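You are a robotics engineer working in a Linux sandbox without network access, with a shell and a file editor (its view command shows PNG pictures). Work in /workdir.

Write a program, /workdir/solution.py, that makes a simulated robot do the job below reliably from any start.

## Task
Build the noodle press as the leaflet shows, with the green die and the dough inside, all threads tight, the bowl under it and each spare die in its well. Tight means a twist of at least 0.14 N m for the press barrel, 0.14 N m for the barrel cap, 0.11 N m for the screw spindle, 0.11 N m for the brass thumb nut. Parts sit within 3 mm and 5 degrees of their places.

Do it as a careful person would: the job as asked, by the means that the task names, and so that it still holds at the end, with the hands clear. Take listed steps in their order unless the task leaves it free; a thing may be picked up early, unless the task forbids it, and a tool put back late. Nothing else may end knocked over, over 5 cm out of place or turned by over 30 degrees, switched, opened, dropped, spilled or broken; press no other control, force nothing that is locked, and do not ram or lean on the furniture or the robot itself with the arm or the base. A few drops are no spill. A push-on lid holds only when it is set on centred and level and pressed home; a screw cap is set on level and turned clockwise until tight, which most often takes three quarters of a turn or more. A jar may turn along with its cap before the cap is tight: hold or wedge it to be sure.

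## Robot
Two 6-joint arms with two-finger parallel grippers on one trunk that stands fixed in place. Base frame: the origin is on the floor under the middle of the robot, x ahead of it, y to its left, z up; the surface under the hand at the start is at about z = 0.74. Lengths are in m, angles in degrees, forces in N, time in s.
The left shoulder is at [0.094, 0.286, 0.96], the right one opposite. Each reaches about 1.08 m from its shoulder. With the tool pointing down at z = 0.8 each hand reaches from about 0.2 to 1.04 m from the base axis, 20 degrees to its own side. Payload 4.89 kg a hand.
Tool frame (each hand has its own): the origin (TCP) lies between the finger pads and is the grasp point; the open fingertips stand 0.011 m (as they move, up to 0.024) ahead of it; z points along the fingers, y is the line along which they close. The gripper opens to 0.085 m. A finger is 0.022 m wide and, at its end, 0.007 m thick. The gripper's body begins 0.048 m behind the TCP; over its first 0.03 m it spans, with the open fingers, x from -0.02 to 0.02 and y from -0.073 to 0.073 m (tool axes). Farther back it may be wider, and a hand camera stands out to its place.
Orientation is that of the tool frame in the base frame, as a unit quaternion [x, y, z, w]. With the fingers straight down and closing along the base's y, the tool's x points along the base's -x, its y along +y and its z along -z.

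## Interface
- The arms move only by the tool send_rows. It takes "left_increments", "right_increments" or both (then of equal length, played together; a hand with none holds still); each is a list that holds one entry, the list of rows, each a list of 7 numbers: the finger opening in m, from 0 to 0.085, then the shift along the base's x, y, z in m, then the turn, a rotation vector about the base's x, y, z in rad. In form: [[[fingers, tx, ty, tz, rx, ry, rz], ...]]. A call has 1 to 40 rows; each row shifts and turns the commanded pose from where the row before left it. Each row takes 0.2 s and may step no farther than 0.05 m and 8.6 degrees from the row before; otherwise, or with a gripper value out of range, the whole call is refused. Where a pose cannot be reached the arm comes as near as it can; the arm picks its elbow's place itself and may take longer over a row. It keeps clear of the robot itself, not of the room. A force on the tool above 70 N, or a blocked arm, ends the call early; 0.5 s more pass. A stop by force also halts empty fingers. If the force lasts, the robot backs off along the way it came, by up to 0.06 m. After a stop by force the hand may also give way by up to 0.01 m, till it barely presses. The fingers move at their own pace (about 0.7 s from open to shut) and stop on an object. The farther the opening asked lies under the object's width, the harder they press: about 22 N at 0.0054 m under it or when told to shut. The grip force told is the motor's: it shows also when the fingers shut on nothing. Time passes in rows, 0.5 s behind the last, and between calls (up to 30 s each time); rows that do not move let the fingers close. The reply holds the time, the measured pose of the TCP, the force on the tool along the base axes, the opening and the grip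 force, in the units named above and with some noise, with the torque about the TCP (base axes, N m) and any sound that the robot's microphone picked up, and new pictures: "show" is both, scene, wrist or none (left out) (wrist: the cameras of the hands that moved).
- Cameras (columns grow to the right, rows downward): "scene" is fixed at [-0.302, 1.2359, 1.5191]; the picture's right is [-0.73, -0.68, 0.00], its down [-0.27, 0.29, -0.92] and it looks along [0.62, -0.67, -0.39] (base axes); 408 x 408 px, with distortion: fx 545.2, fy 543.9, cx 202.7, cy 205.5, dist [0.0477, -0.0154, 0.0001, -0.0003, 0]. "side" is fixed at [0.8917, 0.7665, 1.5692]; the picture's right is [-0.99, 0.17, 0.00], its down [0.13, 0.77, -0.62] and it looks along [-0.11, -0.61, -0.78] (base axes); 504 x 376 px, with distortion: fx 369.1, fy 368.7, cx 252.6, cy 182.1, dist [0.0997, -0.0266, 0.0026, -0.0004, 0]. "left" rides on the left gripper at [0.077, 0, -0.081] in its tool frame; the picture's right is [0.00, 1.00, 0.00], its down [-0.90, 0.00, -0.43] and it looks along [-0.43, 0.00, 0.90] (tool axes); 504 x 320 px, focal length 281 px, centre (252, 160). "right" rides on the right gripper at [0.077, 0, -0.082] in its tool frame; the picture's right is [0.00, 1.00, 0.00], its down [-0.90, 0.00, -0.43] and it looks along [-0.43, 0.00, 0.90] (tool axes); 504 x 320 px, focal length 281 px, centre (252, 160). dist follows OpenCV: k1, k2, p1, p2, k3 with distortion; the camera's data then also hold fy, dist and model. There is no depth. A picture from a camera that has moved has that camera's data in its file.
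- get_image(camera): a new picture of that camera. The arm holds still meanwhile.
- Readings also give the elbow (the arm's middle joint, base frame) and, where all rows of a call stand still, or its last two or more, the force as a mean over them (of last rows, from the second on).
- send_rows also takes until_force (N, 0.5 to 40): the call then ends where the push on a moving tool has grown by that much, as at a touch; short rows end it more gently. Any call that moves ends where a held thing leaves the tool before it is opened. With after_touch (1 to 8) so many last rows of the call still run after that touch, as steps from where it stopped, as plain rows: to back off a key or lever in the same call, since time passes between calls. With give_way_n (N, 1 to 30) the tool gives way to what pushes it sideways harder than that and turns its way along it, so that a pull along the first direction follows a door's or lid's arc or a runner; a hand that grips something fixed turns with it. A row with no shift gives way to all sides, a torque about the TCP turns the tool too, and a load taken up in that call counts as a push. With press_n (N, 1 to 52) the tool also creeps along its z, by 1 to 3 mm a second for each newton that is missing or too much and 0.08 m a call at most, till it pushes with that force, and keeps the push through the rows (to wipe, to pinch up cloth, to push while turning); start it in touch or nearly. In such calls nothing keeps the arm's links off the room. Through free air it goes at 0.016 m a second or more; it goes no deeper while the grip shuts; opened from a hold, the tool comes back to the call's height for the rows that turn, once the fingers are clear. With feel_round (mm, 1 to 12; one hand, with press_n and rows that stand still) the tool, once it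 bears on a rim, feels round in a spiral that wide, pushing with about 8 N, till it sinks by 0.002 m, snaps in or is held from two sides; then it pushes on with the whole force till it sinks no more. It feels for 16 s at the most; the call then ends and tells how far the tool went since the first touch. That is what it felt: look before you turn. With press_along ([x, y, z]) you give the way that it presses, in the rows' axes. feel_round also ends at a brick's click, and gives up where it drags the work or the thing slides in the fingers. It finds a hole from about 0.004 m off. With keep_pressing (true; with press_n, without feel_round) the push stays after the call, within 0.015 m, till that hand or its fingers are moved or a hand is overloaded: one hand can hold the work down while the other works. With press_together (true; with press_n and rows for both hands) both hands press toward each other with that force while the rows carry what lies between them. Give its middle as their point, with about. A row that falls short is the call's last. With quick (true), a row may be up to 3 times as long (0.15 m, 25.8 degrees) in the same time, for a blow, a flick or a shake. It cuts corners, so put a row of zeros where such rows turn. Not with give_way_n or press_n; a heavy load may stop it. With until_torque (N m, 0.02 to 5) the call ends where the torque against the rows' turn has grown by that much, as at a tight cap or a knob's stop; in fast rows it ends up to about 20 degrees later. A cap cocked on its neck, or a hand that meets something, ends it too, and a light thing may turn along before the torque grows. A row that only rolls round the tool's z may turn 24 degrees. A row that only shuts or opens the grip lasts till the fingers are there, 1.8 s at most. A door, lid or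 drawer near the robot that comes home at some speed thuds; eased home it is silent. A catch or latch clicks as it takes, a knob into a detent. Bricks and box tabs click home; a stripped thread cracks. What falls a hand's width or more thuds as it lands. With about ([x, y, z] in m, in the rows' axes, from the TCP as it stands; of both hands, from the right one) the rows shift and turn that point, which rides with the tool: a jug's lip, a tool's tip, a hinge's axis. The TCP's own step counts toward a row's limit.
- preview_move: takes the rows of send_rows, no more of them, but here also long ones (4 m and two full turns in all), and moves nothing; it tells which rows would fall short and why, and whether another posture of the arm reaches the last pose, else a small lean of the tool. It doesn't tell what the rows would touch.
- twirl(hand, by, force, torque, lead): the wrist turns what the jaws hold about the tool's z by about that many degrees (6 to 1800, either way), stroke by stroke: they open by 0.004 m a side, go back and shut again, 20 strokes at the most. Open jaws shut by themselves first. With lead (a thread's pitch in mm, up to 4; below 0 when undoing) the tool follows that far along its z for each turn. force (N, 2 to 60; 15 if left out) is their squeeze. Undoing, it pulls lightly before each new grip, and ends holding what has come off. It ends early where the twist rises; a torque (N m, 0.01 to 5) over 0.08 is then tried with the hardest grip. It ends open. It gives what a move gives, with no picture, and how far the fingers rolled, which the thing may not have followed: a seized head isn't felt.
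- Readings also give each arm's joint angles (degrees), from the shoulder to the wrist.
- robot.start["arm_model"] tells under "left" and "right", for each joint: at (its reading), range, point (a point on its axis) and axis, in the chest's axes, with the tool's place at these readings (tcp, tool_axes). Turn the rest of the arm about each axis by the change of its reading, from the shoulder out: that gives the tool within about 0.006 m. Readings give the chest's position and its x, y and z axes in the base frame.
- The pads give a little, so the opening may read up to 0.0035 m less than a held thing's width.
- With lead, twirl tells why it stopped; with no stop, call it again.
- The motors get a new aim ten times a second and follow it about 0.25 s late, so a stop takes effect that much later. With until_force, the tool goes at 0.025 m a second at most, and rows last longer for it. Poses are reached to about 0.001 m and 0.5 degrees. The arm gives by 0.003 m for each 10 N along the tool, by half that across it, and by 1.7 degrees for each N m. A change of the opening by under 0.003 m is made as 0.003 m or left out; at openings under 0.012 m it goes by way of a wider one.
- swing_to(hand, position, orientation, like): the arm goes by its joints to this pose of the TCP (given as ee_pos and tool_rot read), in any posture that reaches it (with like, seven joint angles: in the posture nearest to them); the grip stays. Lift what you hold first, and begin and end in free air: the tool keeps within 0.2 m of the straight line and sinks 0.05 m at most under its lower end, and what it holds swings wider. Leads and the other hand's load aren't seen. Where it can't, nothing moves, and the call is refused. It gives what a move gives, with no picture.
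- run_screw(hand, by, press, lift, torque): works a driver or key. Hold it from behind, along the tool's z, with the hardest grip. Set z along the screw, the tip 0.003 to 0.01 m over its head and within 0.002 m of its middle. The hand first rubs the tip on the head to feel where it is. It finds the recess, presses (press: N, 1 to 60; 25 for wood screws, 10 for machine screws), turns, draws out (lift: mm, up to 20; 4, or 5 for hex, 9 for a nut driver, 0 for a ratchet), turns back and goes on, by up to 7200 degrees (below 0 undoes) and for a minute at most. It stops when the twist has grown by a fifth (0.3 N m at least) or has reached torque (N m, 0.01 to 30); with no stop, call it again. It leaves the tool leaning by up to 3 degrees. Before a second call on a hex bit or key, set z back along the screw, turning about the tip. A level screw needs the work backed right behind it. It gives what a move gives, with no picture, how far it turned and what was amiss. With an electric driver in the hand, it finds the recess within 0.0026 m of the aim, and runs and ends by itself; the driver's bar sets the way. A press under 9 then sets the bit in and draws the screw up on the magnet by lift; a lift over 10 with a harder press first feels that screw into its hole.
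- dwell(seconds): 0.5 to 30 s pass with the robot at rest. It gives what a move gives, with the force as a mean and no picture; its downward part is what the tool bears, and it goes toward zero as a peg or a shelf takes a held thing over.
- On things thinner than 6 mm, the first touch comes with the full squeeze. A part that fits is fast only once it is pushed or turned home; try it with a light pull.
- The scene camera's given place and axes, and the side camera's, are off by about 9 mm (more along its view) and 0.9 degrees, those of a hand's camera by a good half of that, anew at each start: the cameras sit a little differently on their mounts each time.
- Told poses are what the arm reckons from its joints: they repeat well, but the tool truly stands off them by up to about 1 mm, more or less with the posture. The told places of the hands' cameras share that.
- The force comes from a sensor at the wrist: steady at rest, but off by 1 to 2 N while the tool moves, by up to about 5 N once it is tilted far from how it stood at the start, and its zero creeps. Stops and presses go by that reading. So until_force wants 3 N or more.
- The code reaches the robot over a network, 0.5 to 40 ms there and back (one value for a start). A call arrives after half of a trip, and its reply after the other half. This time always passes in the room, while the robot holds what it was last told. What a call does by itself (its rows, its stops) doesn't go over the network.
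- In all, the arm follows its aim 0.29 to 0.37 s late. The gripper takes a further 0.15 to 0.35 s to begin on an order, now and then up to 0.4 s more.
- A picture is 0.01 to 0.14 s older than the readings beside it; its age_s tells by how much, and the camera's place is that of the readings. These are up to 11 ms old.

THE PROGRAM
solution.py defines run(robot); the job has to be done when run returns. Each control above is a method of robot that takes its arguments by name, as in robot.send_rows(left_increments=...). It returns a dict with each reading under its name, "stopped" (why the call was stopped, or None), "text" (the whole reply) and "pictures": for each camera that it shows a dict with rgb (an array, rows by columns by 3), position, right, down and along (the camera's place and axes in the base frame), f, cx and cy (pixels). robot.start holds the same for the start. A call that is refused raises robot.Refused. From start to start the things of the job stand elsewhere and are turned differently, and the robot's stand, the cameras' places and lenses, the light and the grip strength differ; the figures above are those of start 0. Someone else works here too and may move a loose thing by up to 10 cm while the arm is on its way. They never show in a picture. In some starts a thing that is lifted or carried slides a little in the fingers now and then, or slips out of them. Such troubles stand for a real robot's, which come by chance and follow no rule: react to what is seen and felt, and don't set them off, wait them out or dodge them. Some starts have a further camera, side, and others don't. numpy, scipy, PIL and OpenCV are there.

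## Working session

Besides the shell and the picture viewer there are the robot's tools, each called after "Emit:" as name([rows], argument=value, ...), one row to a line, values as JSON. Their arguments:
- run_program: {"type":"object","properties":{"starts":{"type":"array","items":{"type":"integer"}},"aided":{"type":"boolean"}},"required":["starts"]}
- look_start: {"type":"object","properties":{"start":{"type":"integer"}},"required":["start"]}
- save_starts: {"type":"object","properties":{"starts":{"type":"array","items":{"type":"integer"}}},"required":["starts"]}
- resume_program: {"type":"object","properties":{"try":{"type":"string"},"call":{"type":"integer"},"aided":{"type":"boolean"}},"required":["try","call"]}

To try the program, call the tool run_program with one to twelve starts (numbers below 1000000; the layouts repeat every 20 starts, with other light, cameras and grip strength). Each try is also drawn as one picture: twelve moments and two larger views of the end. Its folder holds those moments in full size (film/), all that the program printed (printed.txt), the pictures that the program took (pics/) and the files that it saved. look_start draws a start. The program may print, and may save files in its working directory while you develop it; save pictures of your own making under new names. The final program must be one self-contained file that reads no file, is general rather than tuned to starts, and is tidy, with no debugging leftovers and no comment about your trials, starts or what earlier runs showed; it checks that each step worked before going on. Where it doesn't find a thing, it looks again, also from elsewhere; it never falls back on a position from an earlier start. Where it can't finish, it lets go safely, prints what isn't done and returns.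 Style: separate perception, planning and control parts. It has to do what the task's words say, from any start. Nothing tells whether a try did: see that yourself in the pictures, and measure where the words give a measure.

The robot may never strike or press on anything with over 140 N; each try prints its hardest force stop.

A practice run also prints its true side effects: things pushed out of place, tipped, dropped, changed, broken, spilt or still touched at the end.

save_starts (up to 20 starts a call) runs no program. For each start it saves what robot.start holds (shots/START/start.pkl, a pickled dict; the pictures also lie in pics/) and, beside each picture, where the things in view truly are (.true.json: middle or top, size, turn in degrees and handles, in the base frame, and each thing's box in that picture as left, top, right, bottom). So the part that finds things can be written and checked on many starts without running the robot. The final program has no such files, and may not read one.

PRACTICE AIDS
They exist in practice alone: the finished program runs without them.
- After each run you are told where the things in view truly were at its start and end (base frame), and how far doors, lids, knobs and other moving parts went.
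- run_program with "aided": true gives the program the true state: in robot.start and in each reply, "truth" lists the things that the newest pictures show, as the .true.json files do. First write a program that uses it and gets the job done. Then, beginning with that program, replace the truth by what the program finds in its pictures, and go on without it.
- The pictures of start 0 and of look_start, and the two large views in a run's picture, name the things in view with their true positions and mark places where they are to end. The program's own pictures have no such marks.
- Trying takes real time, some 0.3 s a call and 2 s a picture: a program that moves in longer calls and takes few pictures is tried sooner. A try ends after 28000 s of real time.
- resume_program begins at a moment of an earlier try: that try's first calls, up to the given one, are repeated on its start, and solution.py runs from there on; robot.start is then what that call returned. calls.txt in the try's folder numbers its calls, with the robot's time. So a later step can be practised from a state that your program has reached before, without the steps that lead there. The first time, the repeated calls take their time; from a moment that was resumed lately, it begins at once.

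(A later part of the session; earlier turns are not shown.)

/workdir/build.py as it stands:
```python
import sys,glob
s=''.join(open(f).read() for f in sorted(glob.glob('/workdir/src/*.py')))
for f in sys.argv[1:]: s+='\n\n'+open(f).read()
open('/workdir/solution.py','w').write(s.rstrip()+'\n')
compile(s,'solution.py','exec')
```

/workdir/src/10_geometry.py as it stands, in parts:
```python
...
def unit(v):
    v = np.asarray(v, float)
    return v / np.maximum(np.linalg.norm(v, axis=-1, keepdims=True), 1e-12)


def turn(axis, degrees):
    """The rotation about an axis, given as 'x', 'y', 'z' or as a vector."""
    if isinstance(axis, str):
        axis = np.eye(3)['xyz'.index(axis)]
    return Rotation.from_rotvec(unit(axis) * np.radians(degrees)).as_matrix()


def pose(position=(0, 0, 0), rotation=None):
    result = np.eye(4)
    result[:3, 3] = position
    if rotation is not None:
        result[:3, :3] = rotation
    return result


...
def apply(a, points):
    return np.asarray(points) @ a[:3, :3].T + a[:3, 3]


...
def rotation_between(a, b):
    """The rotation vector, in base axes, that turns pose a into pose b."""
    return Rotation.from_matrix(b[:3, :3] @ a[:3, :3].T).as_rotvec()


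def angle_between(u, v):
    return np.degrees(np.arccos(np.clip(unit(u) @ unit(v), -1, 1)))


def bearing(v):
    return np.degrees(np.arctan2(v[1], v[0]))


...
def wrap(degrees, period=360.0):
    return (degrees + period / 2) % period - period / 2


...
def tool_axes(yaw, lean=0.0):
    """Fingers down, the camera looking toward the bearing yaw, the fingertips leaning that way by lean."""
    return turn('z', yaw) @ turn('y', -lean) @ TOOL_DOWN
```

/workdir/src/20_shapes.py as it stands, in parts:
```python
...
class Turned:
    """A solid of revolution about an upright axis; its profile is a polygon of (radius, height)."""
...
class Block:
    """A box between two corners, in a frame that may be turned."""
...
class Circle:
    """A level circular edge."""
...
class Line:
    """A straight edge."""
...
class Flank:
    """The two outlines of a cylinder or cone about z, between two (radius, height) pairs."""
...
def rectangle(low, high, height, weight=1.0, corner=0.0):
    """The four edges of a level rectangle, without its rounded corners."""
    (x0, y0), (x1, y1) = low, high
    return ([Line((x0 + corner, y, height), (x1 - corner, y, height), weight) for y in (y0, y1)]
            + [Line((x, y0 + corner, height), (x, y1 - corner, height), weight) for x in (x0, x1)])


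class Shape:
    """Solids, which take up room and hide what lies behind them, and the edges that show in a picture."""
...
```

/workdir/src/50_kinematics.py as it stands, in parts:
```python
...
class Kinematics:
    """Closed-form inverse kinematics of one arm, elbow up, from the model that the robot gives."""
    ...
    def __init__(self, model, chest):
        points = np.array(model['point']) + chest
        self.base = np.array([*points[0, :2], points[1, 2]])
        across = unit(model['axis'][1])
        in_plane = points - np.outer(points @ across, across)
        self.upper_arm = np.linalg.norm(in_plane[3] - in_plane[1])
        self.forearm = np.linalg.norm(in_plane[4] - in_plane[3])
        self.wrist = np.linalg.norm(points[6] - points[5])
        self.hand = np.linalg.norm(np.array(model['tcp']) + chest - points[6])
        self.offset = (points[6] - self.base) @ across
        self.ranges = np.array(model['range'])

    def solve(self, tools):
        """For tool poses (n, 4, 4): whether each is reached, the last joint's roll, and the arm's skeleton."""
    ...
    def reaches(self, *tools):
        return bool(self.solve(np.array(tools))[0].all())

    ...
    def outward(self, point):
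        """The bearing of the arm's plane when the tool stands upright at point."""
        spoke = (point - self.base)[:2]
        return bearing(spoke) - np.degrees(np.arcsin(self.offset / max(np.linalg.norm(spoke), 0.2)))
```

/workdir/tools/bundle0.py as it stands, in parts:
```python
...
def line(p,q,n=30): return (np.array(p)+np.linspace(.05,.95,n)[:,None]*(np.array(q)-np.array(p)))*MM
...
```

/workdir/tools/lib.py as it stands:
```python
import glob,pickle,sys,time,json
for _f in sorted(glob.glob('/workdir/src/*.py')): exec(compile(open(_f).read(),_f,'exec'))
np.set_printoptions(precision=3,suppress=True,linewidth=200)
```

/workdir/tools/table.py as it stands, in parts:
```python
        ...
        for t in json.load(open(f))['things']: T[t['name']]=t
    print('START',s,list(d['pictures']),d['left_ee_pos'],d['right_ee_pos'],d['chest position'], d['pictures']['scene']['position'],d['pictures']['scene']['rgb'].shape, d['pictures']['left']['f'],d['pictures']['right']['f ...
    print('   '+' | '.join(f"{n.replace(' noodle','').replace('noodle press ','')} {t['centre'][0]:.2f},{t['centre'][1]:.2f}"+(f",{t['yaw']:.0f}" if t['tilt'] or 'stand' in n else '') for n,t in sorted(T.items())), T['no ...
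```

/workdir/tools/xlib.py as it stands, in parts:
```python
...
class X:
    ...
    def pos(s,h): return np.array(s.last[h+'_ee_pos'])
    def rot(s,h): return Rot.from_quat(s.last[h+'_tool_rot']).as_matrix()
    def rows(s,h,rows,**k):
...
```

```bash
cd /workdir; python3 - <<'E'
s=open('src/50_kinematics.py').read()
s=s.replace("""        self.wrist = np.linalg.norm(points[6] - points[5])
        self.hand = np.linalg.norm(np.array(model['tcp']) + chest - points[6])
""","""        self.wrist = abs((points[6] - points[4]) @ unit(model['axis'][5]))
        self.hand = abs((np.array(model['tcp']) + chest - points[5]) @ unit(model['axis'][6]))
""")
open('src/50_kinematics.py','w').write(s)
exec(open('tools/lib.py').read())
d=pickle.load(open('shots/0/start.pkl','rb'))
for h in('left','right'):
    k=Kinematics(d['arm_model'][h],np.array(d['chest position'])); print(k.wrist,k.hand)
    T=pose(d[h+'_ee_pos'],Rotation.from_quat(d[h+'_tool_rot']).as_matrix()); print(k.solve(T[None])[2][0,0],d[h+'_elbow'])
print(k.solve(pose([0.6203,-0.2404,1.0509],Rotation.from_quat([0.001,0.954,-0.001,0.299]).as_matrix())[None])[1],'5.1')
E
cat > src/25_catalogue.py <<'E'
# ----------------------------------------------------------------------------
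# The catalogue: the things on the table, each in a frame with its foot at z = 0
# ----------------------------------------------------------------------------
@dataclass(eq=False)
class Thing:
    name: str
    shape: Shape
    material: str
    period: float = 0.0     # the turn about z that brings it onto itself; 0 for a round thing
    width: float = 0.0      # between the fingers
    tips: float = 0.0       # height of the fingertips' ends when it is held from above
    lying: tuple = ()       # tilt of its axis and height of its origin when it lies on its side

    @property
    def height(self):
        return self.shape.corners[:, 2].max()


def die(colour):
    shape = Shape([Turned([(0, 0), (21, 0), (21, 11), (20, 12), (0, 12)])],
                  [Circle(20.6, 11.4), Circle(20.7, 0.6, 0.4), Flank((21, 1), (21, 11))])
    return Thing(colour + ' die', shape, colour, width=42 * MM, tips=5 * MM, lying=(90, 21 * MM))


def spoke_edges(angle):
    return [Line(turn('z', angle) @ [15, side, 9.5], turn('z', angle) @ [35, side, 9.5], 0.6) for side in (-3.6, 3.6)]


COLLAR_AT = (-35, 0)
WELLS_AT = {'orange die': (98, 0), 'blue die': (98, 60), 'white die': (98, -60)}

STAND = Thing('stand', Shape(
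    [Block((-135, -95, 0), (135, 95, 20)), Block((-115, -30, 80), (45, 30, 86)),
     Block((-115, -30, 20), (-109, 30, 80)), Block((39, -30, 20), (45, 30, 80)),
     Turned([(18, 86), (24.3, 86), (24.3, 100), (21.5, 100), (21.5, 97), (18, 97)], COLLAR_AT),
     Block((-77.5, 36, 20), (-70.5, 43, 34)), Block((0.5, 36, 20), (7.5, 43, 34))],
    [*rectangle((-135, -95), (135, 95), 20, corner=12), *rectangle((-115, -30), (45, 30), 86),
     Circle(24.3, 100, at=COLLAR_AT), Circle(18, 97, 0.5, COLLAR_AT),
     *(Circle(22, 20, 0.7, at) for at in WELLS_AT.values())]), 'red', period=360)
LEAFLET = Thing('leaflet', Shape([Block((-210, 0, 0), (210, 3, 297), turn('x', -27))]), 'pale', period=360)
HOLDER = Thing('spindle holder', Shape(
    [Block((-35, -35, 0), (35, 35, 30))],
    [*rectangle((-35, -35), (35, 35), 30, 0.5, corner=6), Circle(6.8, 30, 2.0)]), 'hole', period=90)
SAUCER = Thing('saucer', Shape([Turned([(0, 0), (37.5, 0), (37.5, 6), (0, 6)])], [Circle(37.5, 4)]), 'mint')

GREEN_DIE, ORANGE_DIE, BLUE_DIE, WHITE_DIE = (die(colour) for colour in ('green', 'orange', 'blue', 'white'))
WHITE_DIE.material = 'pale'
BOWL = Thing('bowl', Shape(
    [Turned([(0, 0), (47.6, 0), (55.5, 43), (54, 44), (52.6, 43), (45.5, 3), (0, 3)])],
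    [Circle(55.5, 42.4), Circle(52.7, 43), Circle(47.6, 0.6, 0.3), Flank((48.5, 3), (54.5, 39), 0.5)]),
    'pale', width=3 * MM, tips=24 * MM)
BARREL = Thing('barrel', Shape(
    [Turned([(26, 0), (29.8, 0), (29.8, 24), (21.8, 24), (21.8, 92), (18.7, 92), (18.7, 20), (26, 20)])],
    [Circle(29.2, 0), Circle(29.3, 24), Circle(26.2, 0, 0.5), Circle(18.6, 91.6), Circle(21.7, 91.7),
     Flank((29.8, 1), (29.8, 23)), Flank((21.8, 26), (21.8, 90), 1.5)]),
    'pale', width=44 * MM, tips=62 * MM, lying=(96.8, 32.4 * MM))
DOUGH = Thing('dough', Shape(
    [Turned([(0, 0), (14, 0), (17.2, 4), (17.2, 38), (14, 42), (0, 42)])],
    [Circle(16.2, 40.3), Circle(16.2, 1.7, 0.4), Flank((17.2, 5), (17.2, 37), 2.0)]),
    'pale', width=34.5 * MM, tips=27 * MM, lying=(90, 17.2 * MM))
PISTON = Thing('piston', Shape(
    [Turned([(0, 0), (18.4, 0), (18.4, 12), (7, 12), (7, 28), (0, 28)])],
    [Circle(18.3, 11.7), Circle(6.6, 27.7), Circle(18.3, 0.4, 0.4), Flank((18.3, 1), (18.3, 11)),
     Flank((7, 13), (7, 27))]), 'brass', width=14 * MM, tips=17 * MM)
CAP = Thing('cap', Shape(
    [Turned([(24, 0), (28.8, 0), (28.8, 18), (12.1, 18), (12.1, 28), (7.8, 28), (6, 26), (6, 14), (24, 14)])],
    [Circle(28.4, 17.9), Circle(12.1, 27.9), Circle(6, 26.5), Circle(28.5, 0.3, 0.3),
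     Flank((28.7, 1), (28.7, 17)), Flank((12.1, 19), (12.1, 27), 0.5)]), 'pale', width=57.5 * MM, tips=4 * MM)
SPINDLE = Thing('spindle', Shape(
    [Turned([(0, 0), (5.4, 0), (5.4, 52), (13.8, 52), (13.8, 64), (6.5, 64), (6.5, 76), (3.8, 76), (3.8, 92),
             (0, 92)])],
    [Circle(13.2, 52.2), Circle(13.2, 64), Circle(4.5, 0.3), Circle(2.5, 91.6, 0.5), Flank((5.2, 3), (5.2, 50)),
     Flank((13.6, 53), (13.6, 63), 2.0), Flank((3.8, 78), (3.8, 89))]),
    'pale', width=27.5 * MM, tips=52 * MM, lying=(82, 5.5 * MM))
WHEEL = Thing('wheel', Shape(
    [Turned([(36.5, 0), (45, 0), (45, 9), (43, 12), (38.5, 12), (36.5, 9)]),
     Turned([(0, 0), (13.2, 0), (13.2, 12), (0, 12)]),
     Block((-37, -3.5, 2), (37, 3.5, 9.5)), Block((-3.5, -37, 2), (3.5, 37, 9.5))],
    [Circle(45, 8.5, 0.6), Circle(13.2, 11.8), *rectangle((-5.8, -5.8), (5.8, 5.8), 11.8, 2.0),
     *(edge for angle in range(0, 360, 90) for edge in spoke_edges(angle))]),
    'red', period=90, width=32 * MM, tips=2 * MM)
NUT = Thing('thumb nut', Shape(
    [Turned([(0, 0), (8.2, 0), (8.2, 6), (12.9, 6), (12.9, 17), (12, 18), (0, 18)])],
    [Circle(12.3, 17.5), Circle(12.7, 6, 0.6), Circle(8.2, 0, 0.3), Flank((12.8, 7), (12.8, 17))]),
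    'brass', width=25.5 * MM, tips=7 * MM)

SPARE_DIES = (ORANGE_DIE, BLUE_DIE, WHITE_DIE)
LOOSE_THINGS = (BOWL, WHEEL, SAUCER, BARREL, CAP, GREEN_DIE, *SPARE_DIES, DOUGH, SPINDLE, PISTON, NUT, HOLDER)

FULLY_OPEN = 0.085
CAMERA_AT = np.array([0.077, 0.0, -0.081])
CAMERA_ALONG = unit([-0.43, 0.0, 0.90])


def fingertip_reach(opening):
    """How far the fingertips stand ahead of the TCP: the fingers swing on links as they close."""
    return float(np.sqrt(0.057 ** 2 - (opening / 2 - 0.0053) ** 2) - 0.0325)


def finger_hulls(opening):
    """Convex pieces of both fingers and their links in the tool frame, as corner points."""
    half, tip = opening / 2 / MM, fingertip_reach(opening) / MM
    knuckle = (62 + half * 0.2, -64 - half * 0.5)
    pieces = [(11, [(half, tip), (half + 7, tip), (half + 7, tip - 38), (half, tip - 38)]),
              (8, [(half + 7, tip - 2), (half + 13, tip - 9), (half + 14, tip - 38), (half + 7, tip - 38)]),
              (19, [(half + 2, tip - 39), (half + 28, tip - 42), (half + 28, tip - 54), (half + 2, tip - 52)]),
              (19, [(half + 2, tip - 45), (half + 14, tip - 45), (20, -84), (6, -84)]),
              (14, [(half + 18, tip - 50), (half + 30, tip - 45), knuckle, (knuckle[0] - 12, knuckle[1] - 8)])]
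    return [np.array([(x, side * y, z) for x in (-depth, depth) for y, z in outline]) * MM
            for side in (-1, 1) for depth, outline in pieces]


E
cat > src/70_arm.py <<'E'
# ----------------------------------------------------------------------------
# Control: one arm and its hand
# ----------------------------------------------------------------------------
class Arm:
    """Sends rows to one arm and keeps its commanded pose, which every row builds on."""
    ROWS_PER_CALL = 40

    def __init__(self, robot, side):
        self.robot, self.side = robot, side
        self.camera = Camera()
        self.read(robot.start)
        self.aim = self.pose.copy()
        self.jaws = min(self.opening, FULLY_OPEN)

    def read(self, reply):
        self.reply = reply
        self.pose = pose(reply[self.side + '_ee_pos'], Rotation.from_quat(reply[self.side + '_tool_rot']).as_matrix())
        self.force = np.array(reply[self.side + '_ft_force'])
        self.opening = reply[self.side + '_opening']
        self.squeeze = reply[self.side + '_finger_force']

    def send(self, poses, **options):
        """Runs through the poses, one row each. Returns why the robot stopped early, or None."""
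        for first in range(0, len(poses), self.ROWS_PER_CALL):
            rows = []
            for target in poses[first:first + self.ROWS_PER_CALL]:
                step = [*(target[:3, 3] - self.aim[:3, 3]), *rotation_between(self.aim, target)]
                rows.append([float(value) for value in (self.jaws, *step)])
                self.aim = target
            self.read(self.robot.send_rows(**{self.side + '_increments': [rows]}, **options))
            if self.reply['stopped'] or options:
                self.aim = self.pose.copy()
            if self.reply['stopped']:
                return self.reply['stopped']
        return None

    def picture(self):
        return View(self.robot.get_image(camera=self.side)['pictures'][self.side], self.camera, self.pose, self.opening)


E
cat > src/30_view.py <<'E'
class Camera:
    def __init__(self): self.mount=np.eye(4)
class View:
    def __init__(s,picture,camera,tool,opening): s.picture,s.tool,s.opening=picture,tool,opening
E
mkdir -p dev; cat > dev/collect.py <<'E'
import pickle
def run(robot):
    arms={s:Arm(robot,s) for s in('left','right')}
    kin={s:Kinematics(robot.start['arm_model'][s],np.array(robot.start['chest position'])) for s in arms}
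    out=[]
    def go(s,T):
        a=arms[s];A=a.aim
        if not kin[s].reaches(T): print('no reach',s,T[:3,3]); return False
        def dec(T):
            z=T[:3,2]; ax=np.cross(-UP,z); sw=unit(ax)*np.radians(angle_between(-UP,z))
            y=bearing(-(Rotation.from_rotvec(-sw).as_matrix()@T[:3,0])); o=kin[s].outward(T[:3,3]); return np.r_[T[:3,3],sw,o+wrap(y-o)]
        p,q=dec(A),dec(T); n=int(max(np.linalg.norm((p-q)[:3])/.04,(np.degrees(np.linalg.norm((p-q)[3:6]))+abs(p[6]-q[6]))/8))+1
        P=[p+(q-p)*t for t in list(np.arange(1,n+1)/n)+[1]]
        r=a.send([pose(v[:3],Rotation.from_rotvec(v[3:6]).as_matrix()@tool_axes(v[6])) for v in P])
        if r: print(r)
        return True
    def shot(s,tag):
        v=arms[s].picture(); out.append((tag,s,v.picture,v.tool,v.opening))
    st=[t for t in robot.start['truth'] if 'stand' in t['name']][0]
    c=apply(pose([*st['centre'][:2],.74],turn('z',st['yaw'])),[-.02,0,.1])
    go('right',pose([.42,-.5,1.04],tool_axes(0)))
    for s,g in(('left',1),('right',-1)):
        for x,y in[(.42,.40),(.70,.42),(.72,.13),(.44,.12)]:
            R=tool_axes(0,-15)
            if go(s,pose(np.array([x,y*g,1.13])-R@CAMERA_AT,R)): shot(s,'survey')
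        b=kin[s].base; d=(c-b)*[1,1,0]; at=c-unit(d)*max(0,np.linalg.norm(d)-.85)+.06*UP; o=kin[s].outward(at)
        go(s,pose(at+.06*UP,tool_axes(o)))
        for yaw,lean,sh,up in[(-135,0,0,0),(-45,0,0,0),(45,0,0,0),(135,0,0,0),(135,-20,-.05,.05),(0,20,-.08,.02),(-90,0,-.07,.06)]:
            if go(s,pose(at+unit(d)*sh+up*UP,tool_axes(o+yaw,lean))): shot(s,'calib')
        go(s,pose([.6,.2*g,1.0],tool_axes(0)));go(s,pose([.35,.55*g,1.04],tool_axes(0)))
    pickle.dump((out,robot.start['truth'],robot.start['arm_model']),open('data.pkl','wb'))
E
python3 build.py dev/collect.py
```

```text
0.09995585260513197 0.24207282585070966
[0.178 0.45  1.367] [0.1799, 0.443, 1.367]
0.10003915593093153 0.24208328394791798
[ 0.127 -0.402  1.379] [0.125, -0.395, 1.3789]
[-5.125] 5.1
```

Emit:
run_program(starts=[20,22,27,32,34,38], aided=true)

```text
start 20: the program ran to its end; ended at 88 s after 51 calls; force stops 0; side effects: none; picture: runs/007_start20/film.png
truly, at the start (base frame, m): noodle press stand middle [0.796, 0.075, 0.79], turned -93.0 degrees; enamel bowl middle [0.629, 0.3, 0.762], turned 79.0 degrees; green noodle die middle [0.876, -0.244, 0.746], turned -134.0 degrees; white noodle die middle [0.888, -0.166, 0.746], turned -67.0 degrees; orange noodle die middle [0.794, -0.318, 0.746], turned 126.0 degrees; blue noodle die middle [0.584, -0.095, 0.746], turned 77.0 degrees; rice dough middle [0.892, 0.263, 0.761], turned 29.0 degrees; brass piston middle [0.954, 0.395, 0.754], turned 16.0 degrees; red hand wheel middle [0.61, -0.263, 0.746], turned -163.0 degrees; press barrel middle [0.984, 0.213, 0.767], turned 138.0 degrees; barrel cap middle [0.756, 0.519, 0.754], turned 171.0 degrees; screw spindle middle [0.829, -0.416, 0.752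], turned -52.0 degrees; brass thumb nut middle [0.594, 0.075, 0.749], turned 170.0 degrees; spindle holder middle [0.685, -0.14, 0.755], turned -90.0 degrees; green saucer middle [0.82, 0.4, 0.743], turned -90.0 degrees
truly, at the end (base frame, m): noodle press stand middle [0.796, 0.075, 0.79], turned -93.0 degrees; enamel bowl middle [0.629, 0.3, 0.762], turned 79.0 degrees; green noodle die middle [0.876, -0.244, 0.746], turned -134.0 degrees; white noodle die middle [0.888, -0.166, 0.746], turned -67.0 degrees; orange noodle die middle [0.794, -0.318, 0.746], turned 126.0 degrees; blue noodle die middle [0.584, -0.095, 0.746], turned 77.0 degrees; rice dough middle [0.892, 0.263, 0.761], turned 29.0 degrees; brass piston middle [0.954, 0.395, 0.754], turned 16.0 degrees; red hand wheel middle [0.61, -0.263, 0.746], turned -163.0 degrees; press barrel middle [0.984, 0.213, 0.767], turned 138.0 degrees; barrel cap middle [0.756, 0.519, 0.754], turned 171.0 degrees; screw spindle middle [0.829, -0.416, 0.752], turned -52.0 degrees; brass thumb nut middle [0.594, 0.075, 0.749], turned 170.0 degrees

start 22: the program ran to its end; ended at 88 s after 51 calls; force stops 0; side effects: none; picture: runs/007_start22/film.png
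truly, at the start (base frame, m): noodle press stand middle [0.834, 0.029, 0.79], turned -91.0 degrees; enamel bowl middle [0.695, 0.422, 0.762], turned 3.0 degrees; green noodle die middle [0.831, -0.162, 0.746], turned 155.0 degrees; white noodle die middle [0.663, -0.088, 0.746], turned -147.0 degrees; orange noodle die middle [0.812, -0.272, 0.746], turned -112.0 degrees; blue noodle die middle [0.763, -0.392, 0.746], turned -149.0 degrees; rice dough middle [1.01, 0.155, 0.761], turned -169.0 degrees; brass piston middle [0.87, 0.238, 0.754], turned 57.0 degrees; red hand wheel middle [0.661, -0.294, 0.746], turned 102.0 degrees; press barrel middle [0.574, 0.139, 0.767], turned 136.0 degrees; barrel cap middle [0.821, 0.488, 0.754], turned 55.0 degrees; screw spindle middle [0.641, -0.413, 0.752], turned -20.0 degrees; brass thumb nut middle [0.905, -0.192, 0.749], turned 145.0 degrees; spindle holder middle [0.685, -0.19, 0.755], turned -90.0 degrees; green saucer middle [0.82, 0.35, 0.743], turned -90.0 degrees
truly, at the end (base frame, m): noodle press stand middle [0.834, 0.029, 0.79], turned -91.0 degrees; enamel bowl middle [0.695, 0.422, 0.762], turned 3.0 degrees; green noodle die middle [0.831, -0.162, 0.746], turned 155.0 degrees; white noodle die middle [0.663, -0.088, 0.746], turned -147.0 degrees; orange noodle die middle [0.812, -0.272, 0.746], turned -112.0 degrees; blue noodle die middle [0.763, -0.392, 0.746], turned -149.0 degrees; rice dough middle [1.01, 0.155, 0.761], turned -169.0 degrees; brass piston middle [0.87, 0.238, 0.754], turned 57.0 degrees; red hand wheel middle [0.661, -0.294, 0.746], turned 102.0 degrees; press barrel middle [0.574, 0.139, 0.767], turned 136.0 degrees; barrel cap middle [0.821, 0.488, 0.754], turned 55.0 degrees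; screw spindle middle [0.641, -0.413, 0.752], turned -20.0 degrees; brass thumb nut middle [0.905, -0.192, 0.749], turned 145.0 degrees

start 27: the program ran to its end; ended at 86 s after 51 calls; force stops 0; side effects: none; picture: runs/007_start27/film.png
truly, at the start (base frame, m): noodle press stand middle [0.697, -0.061, 0.79], turned 14.0 degrees; enamel bowl middle [0.562, 0.152, 0.762], turned -89.0 degrees; green noodle die middle [0.773, -0.375, 0.746], turned -51.0 degrees; white noodle die middle [0.531, -0.229, 0.746], turned -17.0 degrees; orange noodle die middle [0.431, -0.222, 0.746], turned -138.0 degrees; blue noodle die middle [0.731, -0.277, 0.746], turned -44.0 degrees; rice dough middle [1.004, 0.098, 0.761], turned 97.0 degrees; brass piston middle [0.453, 0.082, 0.754], turned -141.0 degrees; red hand wheel middle [0.597, -0.442, 0.746], turned 179.0 degrees; press barrel middle [0.905, 0.36, 0.767], turned 5.0 degrees; barrel cap middle [0.53, 0.329, 0.754], turned -108.0 degrees; screw spindle middle [0.834, -0.285, 0.752], turned 146.0 degrees; brass thumb nut middle [0.706, -0.373, 0.749], turned -81.0 degrees; spindle holder middle [0.635, -0.29, 0.755], turned -90.0 degrees; green saucer middle [0.77, 0.25, 0.743], turned -90.0 degrees; leaflet middle [1.021, -0.217, 0.873], turned -88.0 degrees
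truly, at the end (base frame, m): noodle press stand middle [0.697, -0.061, 0.79], turned 14.0 degrees; enamel bowl middle [0.562, 0.152, 0.762], turned -89.0 degrees; green noodle die middle [0.773, -0.375, 0.746], turned -51.0 degrees; white noodle die middle [0.531, -0.229, 0.746], turned -17.0 degrees; orange noodle die middle [0.431, -0.222, 0.746], turned -138.0 degrees; blue noodle die middle [0.731, -0.277, 0.746], turned -44.0 degrees; rice dough middle [1.004, 0.098, 0.761], turned 97.0 degrees; brass piston middle [0.453, 0.082, 0.754], turned -141.0 degrees; red hand wheel middle [0.597, -0.442, 0.746], turned 179.0 degrees; press barrel middle [0.905, 0.36, 0.767], turned 5.0 degrees; barrel cap middle [0.53, 0.329, 0.754], turned -108.0 degrees; screw spindle middle [0.834, -0.285, 0.752], turned 146.0 degrees; brass thumb nut middle [0.706, -0.373, 0.749], turned -81.0 degrees

start 32: the program ran to its end; ended at 87 s after 51 calls; force stops 0; side effects: none; picture: runs/007_start32/film.png
truly, at the start (base frame, m): noodle press stand middle [0.719, -0.091, 0.79], turned -86.0 degrees; enamel bowl middle [0.469, -0.015, 0.762], turned -14.0 degrees; green noodle die middle [0.473, -0.126, 0.746], turned -25.0 degrees; white noodle die middle [0.793, -0.47, 0.746], turned -147.0 degrees; orange noodle die middle [0.766, -0.279, 0.746], turned 135.0 degrees; blue noodle die middle [0.559, -0.392, 0.746], turned 155.0 degrees; rice dough middle [0.615, 0.325, 0.761], turned -109.0 degrees; brass piston middle [0.606, 0.135, 0.754], turned -3.0 degrees; red hand wheel middle [0.429, -0.389, 0.746], turned 134.0 degrees; press barrel middle [0.894, 0.123, 0.767], turned -129.0 degrees; barrel cap middle [0.491, 0.166, 0.754],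 turned -28.0 degrees; screw spindle middle [0.414, -0.243, 0.752], turned -161.0 degrees; brass thumb nut middle [0.698, 0.114, 0.749], turned 45.0 degrees; spindle holder middle [0.585, -0.29, 0.755], turned -90.0 degrees; green saucer middle [0.72, 0.25, 0.743], turned -90.0 degrees
truly, at the end (base frame, m): noodle press stand middle [0.637, -0.078, 0.79], turned -83.0 degrees; enamel bowl middle [0.469, -0.015, 0.762], turned -14.0 degrees; green noodle die middle [0.473, -0.126, 0.746], turned -25.0 degrees; white noodle die middle [0.793, -0.47, 0.746], turned -147.0 degrees; orange noodle die middle [0.766, -0.279, 0.746], turned 135.0 degrees; blue noodle die middle [0.559, -0.392, 0.746], turned 155.0 degrees; rice dough middle [0.615, 0.325, 0.761], turned -109.0 degrees; brass piston middle [0.606, 0.135, 0.754], turned -3.0 degrees; red hand wheel middle [0.429, -0.389, 0.746], turned 134.0 degrees; press barrel middle [0.894, 0.123, 0.767], turned -129.0 degrees; barrel cap middle [0.491, 0.166, 0.754], turned -28.0 degrees; screw spindle middle [0.414, -0.243, 0.752], turned -161.0 degrees; brass thumb nut middle [0.698, 0.114, 0.749], turned 45.0 degrees

start 34: the program ran to its end; ended at 86 s after 51 calls; force stops 0; side effects: none; picture: runs/007_start34/film.png
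truly, at the start (base frame, m): noodle press stand middle [0.77, -0.12, 0.79], turned -90.0 degrees; enamel bowl middle [0.506, 0.086, 0.762], turned -66.0 degrees; green noodle die middle [0.509, -0.348, 0.746], turned -104.0 degrees; white noodle die middle [0.736, -0.354, 0.746], turned 104.0 degrees; orange noodle die middle [0.806, -0.338, 0.746], turned 36.0 degrees; blue noodle die middle [0.554, -0.217, 0.746], turned -126.0 degrees; rice dough middle [0.865, 0.237, 0.761], turned -170.0 degrees; brass piston middle [1.011, 0.115, 0.754], turned -61.0 degrees; red hand wheel middle [0.675, -0.504, 0.746], turned -175.0 degrees; press barrel middle [0.758, 0.359, 0.767], turned -74.0 degrees; barrel cap middle [0.733, 0.083, 0.754], turned -30.0 degrees; screw spindle middle [0.572, -0.138, 0.752], turned -73.0 degrees; brass thumb nut middle [0.63, -0.228, 0.749], turned -17.0 degrees; spindle holder middle [0.635, -0.34, 0.755], turned -90.0 degrees; green saucer middle [0.77, 0.2, 0.743], turned -90.0 degrees
truly, at the end (base frame, m): noodle press stand middle [0.77, -0.12, 0.79], turned -90.0 degrees; enamel bowl middle [0.506, 0.086, 0.762], turned -66.0 degrees; green noodle die middle [0.509, -0.348, 0.746], turned -104.0 degrees; white noodle die middle [0.736, -0.354, 0.746], turned 104.0 degrees; orange noodle die middle [0.806, -0.338, 0.746], turned 36.0 degrees; blue noodle die middle [0.554, -0.217, 0.746], turned -126.0 degrees; rice dough middle [0.865, 0.237, 0.761], turned -170.0 degrees; brass piston middle [1.011, 0.115, 0.754], turned -61.0 degrees; red hand wheel middle [0.675, -0.504, 0.746], turned -175.0 degrees; press barrel middle [0.758, 0.359, 0.767], turned -74.0 degrees; barrel cap middle [0.733, 0.083, 0.754], turned -30.0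 degrees; screw spindle middle [0.572, -0.138, 0.752], turned -73.0 degrees; brass thumb nut middle [0.63, -0.228, 0.749], turned -17.0 degrees

start 38: the program ran to its end; ended at 85 s after 51 calls; force stops 0; side effects: none; picture: runs/007_start38/film.png
truly, at the start (base frame, m): noodle press stand middle [0.761, -0.069, 0.79], turned 90.0 degrees; enamel bowl middle [0.445, 0.168, 0.762], turned -177.0 degrees; green noodle die middle [0.722, -0.326, 0.746], turned -97.0 degrees; white noodle die middle [0.735, -0.497, 0.746], turned 166.0 degrees; orange noodle die middle [0.847, -0.328, 0.746], turned -16.0 degrees; blue noodle die middle [0.601, -0.207, 0.746], turned -61.0 degrees; rice dough middle [0.617, 0.145, 0.761], turned 142.0 degrees; brass piston middle [0.95, 0.146, 0.754], turned -76.0 degrees; red hand wheel middle [0.542, -0.532, 0.746], turned -4.0 degrees; press barrel middle [0.977, 0.026, 0.767], turned 115.0 degrees; barrel cap middle [0.542, 0.015, 0.754], turned -73.0 degrees; screw spindle middle [0.521, -0.329, 0.752], turned 142.0 degrees; brass thumb nut middle [0.611, -0.068, 0.749], turned 67.0 degrees; spindle holder middle [0.635, -0.34, 0.755], turned -90.0 degrees; green saucer middle [0.77, 0.2, 0.743], turned -90.0 degrees
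truly, at the end (base frame, m): noodle press stand middle [0.761, -0.069, 0.79], turned 90.0 degrees; enamel bowl middle [0.445, 0.168, 0.762], turned -177.0 degrees; green noodle die middle [0.722, -0.326, 0.746], turned -97.0 degrees; white noodle die middle [0.735, -0.497, 0.746], turned 166.0 degrees; orange noodle die middle [0.847, -0.328, 0.746], turned -16.0 degrees; blue noodle die middle [0.601, -0.207, 0.746], turned -61.0 degrees; rice dough middle [0.617, 0.145, 0.761], turned 142.0 degrees; brass piston middle [0.95, 0.146, 0.754], turned -76.0 degrees; red hand wheel middle [0.542, -0.532, 0.746], turned -4.0 degrees; press barrel middle [0.977, 0.026, 0.767], turned 115.0 degrees; barrel cap middle [0.542, 0.015, 0.754], turned -73.0 degrees; screw spindle middle [0.521, -0.329, 0.752], turned 142.0 degrees; brass thumb nut middle [0.611, -0.068, 0.749], turned 67.0 degrees
```

```bash
cd /workdir; python3 - <<'E'
import pickle,glob,cv2,numpy as np
rows=[]
for f in sorted(glob.glob('runs/*/data.pkl'))[1:5:3]:
    out,_,_=pickle.load(open(f,'rb')); ims=[o[2]['rgb'][::-1,::-1,::-1] for o in out if o[0]=='survey']
    while len(ims)<8: ims.append(ims[0]*0)
    rows+=[np.hstack([ims[i] for i in(1,2,6,5)]),np.hstack([ims[i] for i in(0,3,7,4)])]
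cv2.imwrite('view/a.png',np.vstack(rows))
E
```

```text
(no output)
```

View /workdir/view/a.png

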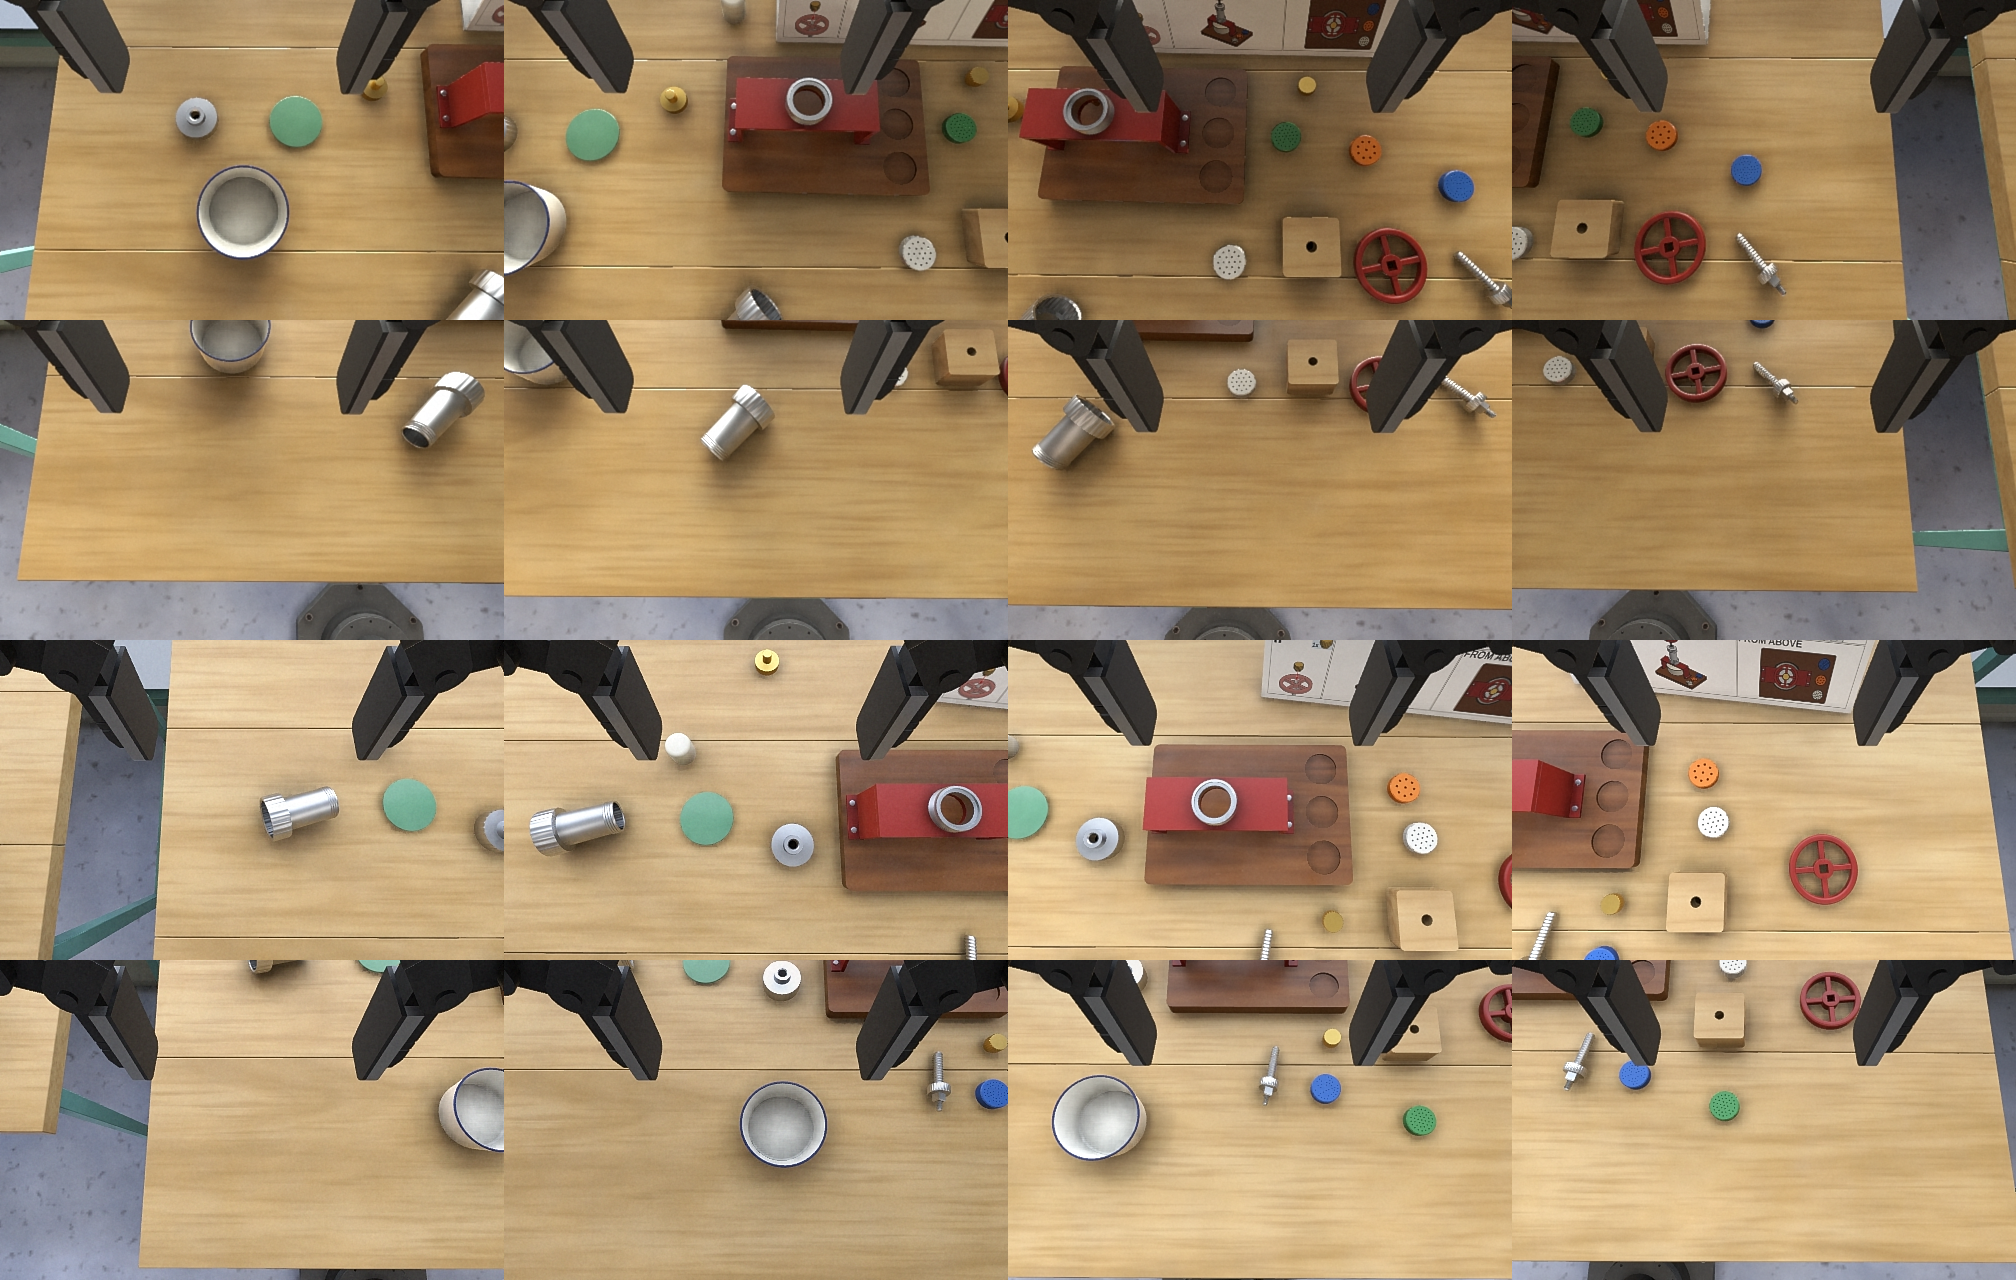

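```bash
cd /workdir
cat > tools/colours.py <<'E'
exec(open('tools/lib.py').read())
names={'green noodle die':.012,'white noodle die':.012,'orange noodle die':.012,'blue noodle die':.012,'rice dough':.035,'brass piston':.012,'brass thumb nut':.015,'barrel cap':.018,'green saucer':.005,'press barrel':.03,'enamel bowl':.01}
im=np.full((900,1100,3),255,np.uint8); col=dict(zip(names,[(0,140,0),(90,90,90),(0,120,255),(255,0,0),(200,0,200),(0,200,200),(0,120,120),(200,200,0),(150,255,150),(255,150,150),(0,0,0)]))
P=lambda u,v:(int(480+u*420),int(400-v*300))
for f in sorted(glob.glob('runs/007*/data.pkl')):
    out,truth,_=pickle.load(open(f,'rb'))
    for side in('left','right'):
        tab=[]
        for tag,s,p,tool,op in out:
            if s!=side or tag!='survey': continue
            L=np.log(cv2.GaussianBlur(p['rgb'].astype(np.float32),(0,0),.8)+6); U=L[...,0]-L[...,1]; V=L[...,1]-L[...,2]
            m=(U>.05)&(U<.4)&(V>.2)&(L[...,1]>4.2); u0,v0,l0=np.median(U[m]),np.median(V[m]),np.median(L[...,1][m]); tab.append((u0,v0,l0))
            for y,x in zip(*[a[::1500] for a in np.nonzero(L[:200,:,1]>4)]): cv2.circle(im,P(U[y,x]-u0,V[y,x]-v0),1,(30,70,140))
            for t in truth:
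                if t['name'] in names:
                    q=np.array([*t['centre'][:2],.74+names[t['name']]])-p['position']; z=q@p['along']; x,y=int(252+281*(q@p['right'])/z),int(160+281*(q@p['down'])/z)
                    if 5<x<498 and 5<y<200:
                        for dx,dy in[(0,0),(3,0),(-3,0),(0,3),(0,-3)]: cv2.circle(im,P(U[y+dy,x+dx]-u0,V[y+dy,x+dx]-v0),2,col[t['name']],-1)
        print(f[9:16],side,np.round(tab,2).tolist())
for a in np.arange(-1,1.6,.5): cv2.putText(im,f'{a}',P(a,-1.6),0,.5,0); cv2.putText(im,f'{a}',P(-1.12,a),0,.5,0); cv2.line(im,P(a,-2),P(a,2),(220,)*3); cv2.line(im,P(-2,a),P(2,a),(220,)*3)
cv2.imwrite('view/a.png',im)
E
python3 tools/colours.py
```

```text
start20 left [[0.14000000059604645, 0.3499999940395355, 4.989999771118164], [0.14000000059604645, 0.3400000035762787, 5.03000020980835], [0.1599999964237213, 0.3499999940395355, 4.760000228881836], [0.14000000059604645, 0.3499999940395355, 4.940000057220459]]
start20 right [[0.18000000715255737, 0.3700000047683716, 4.78000020980835], [0.18000000715255737, 0.3700000047683716, 4.789999961853027], [0.18000000715255737, 0.36000001430511475, 4.710000038146973], [0.17000000178813934, 0.3700000047683716, 4.809999942779541]]
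start22 left [[0.20000000298023224, 0.4099999964237213, 5.099999904632568], [0.20000000298023224, 0.4000000059604645, 5.039999961853027], [0.20999999344348907, 0.4000000059604645, 4.900000095367432], [0.20000000298023224, 0.4099999964237213, 5.059999942779541]]
start22 right [[0.2199999988079071, 0.4399999976158142, 4.929999828338623], [0.2199999988079071, 0.4300000071525574, 4.860000133514404], [0.23000000417232513, 0.4300000071525574, 4.769999980926514], [0.2199999988079071, 0.4399999976158142, 5.0]]
start27 left [[0.17000000178813934, 0.3100000023841858, 5.260000228881836], [0.17000000178813934, 0.3199999928474426, 5.110000133514404], [0.18000000715255737, 0.3199999928474426, 5.170000076293945], [0.17000000178813934, 0.3199999928474426, 5.070000171661377]]
start27 right [[0.1599999964237213, 0.3100000023841858, 5.099999904632568], [0.1599999964237213, 0.3199999928474426, 5.039999961853027], [0.17000000178813934, 0.33000001311302185, 4.960000038146973], [0.15000000596046448, 0.30000001192092896, 5.130000114440918]]
start32 left [[0.1599999964237213, 0.33000001311302185, 5.329999923706055], [0.1599999964237213, 0.33000001311302185, 5.260000228881836], [0.1599999964237213, 0.3400000035762787, 5.150000095367432], [0.1599999964237213, 0.33000001311302185, 5.190000057220459]]
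start32 right [[0.14000000059604645, 0.3199999928474426, 5.210000038146973], [0.15000000596046448, 0.3400000035762787, 5.079999923706055], [0.15000000596046448, 0.3400000035762787, 5.119999885559082], [0.14000000059604645, 0.3100000023841858, 5.269999980926514]]
start34 left [[0.15000000596046448, 0.2800000011920929, 5.199999809265137], [0.14000000059604645, 0.25999999046325684, 5.239999771118164], [0.15000000596046448, 0.27000001072883606, 5.199999809265137], [0.15000000596046448, 0.2800000011920929, 5.110000133514404]]
start34 right [[0.15000000596046448, 0.28999999165534973, 5.239999771118164], [0.15000000596046448, 0.2800000011920929, 5.25], [0.15000000596046448, 0.2800000011920929, 5.199999809265137], [0.15000000596046448, 0.2800000011920929, 5.25]]
start38 left [[0.12999999523162842, 0.30000001192092896, 5.03000020980835], [0.12999999523162842, 0.28999999165534973, 5.119999885559082], [0.12999999523162842, 0.28999999165534973, 5.059999942779541], [0.12999999523162842, 0.30000001192092896, 5.070000171661377]]
start38 right [[0.15000000596046448, 0.3199999928474426, 5.110000133514404], [0.1599999964237213, 0.3199999928474426, 5.03000020980835], [0.1599999964237213, 0.3199999928474426, 4.980000019073486], [0.15000000596046448, 0.3199999928474426, 5.079999923706055]]
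```

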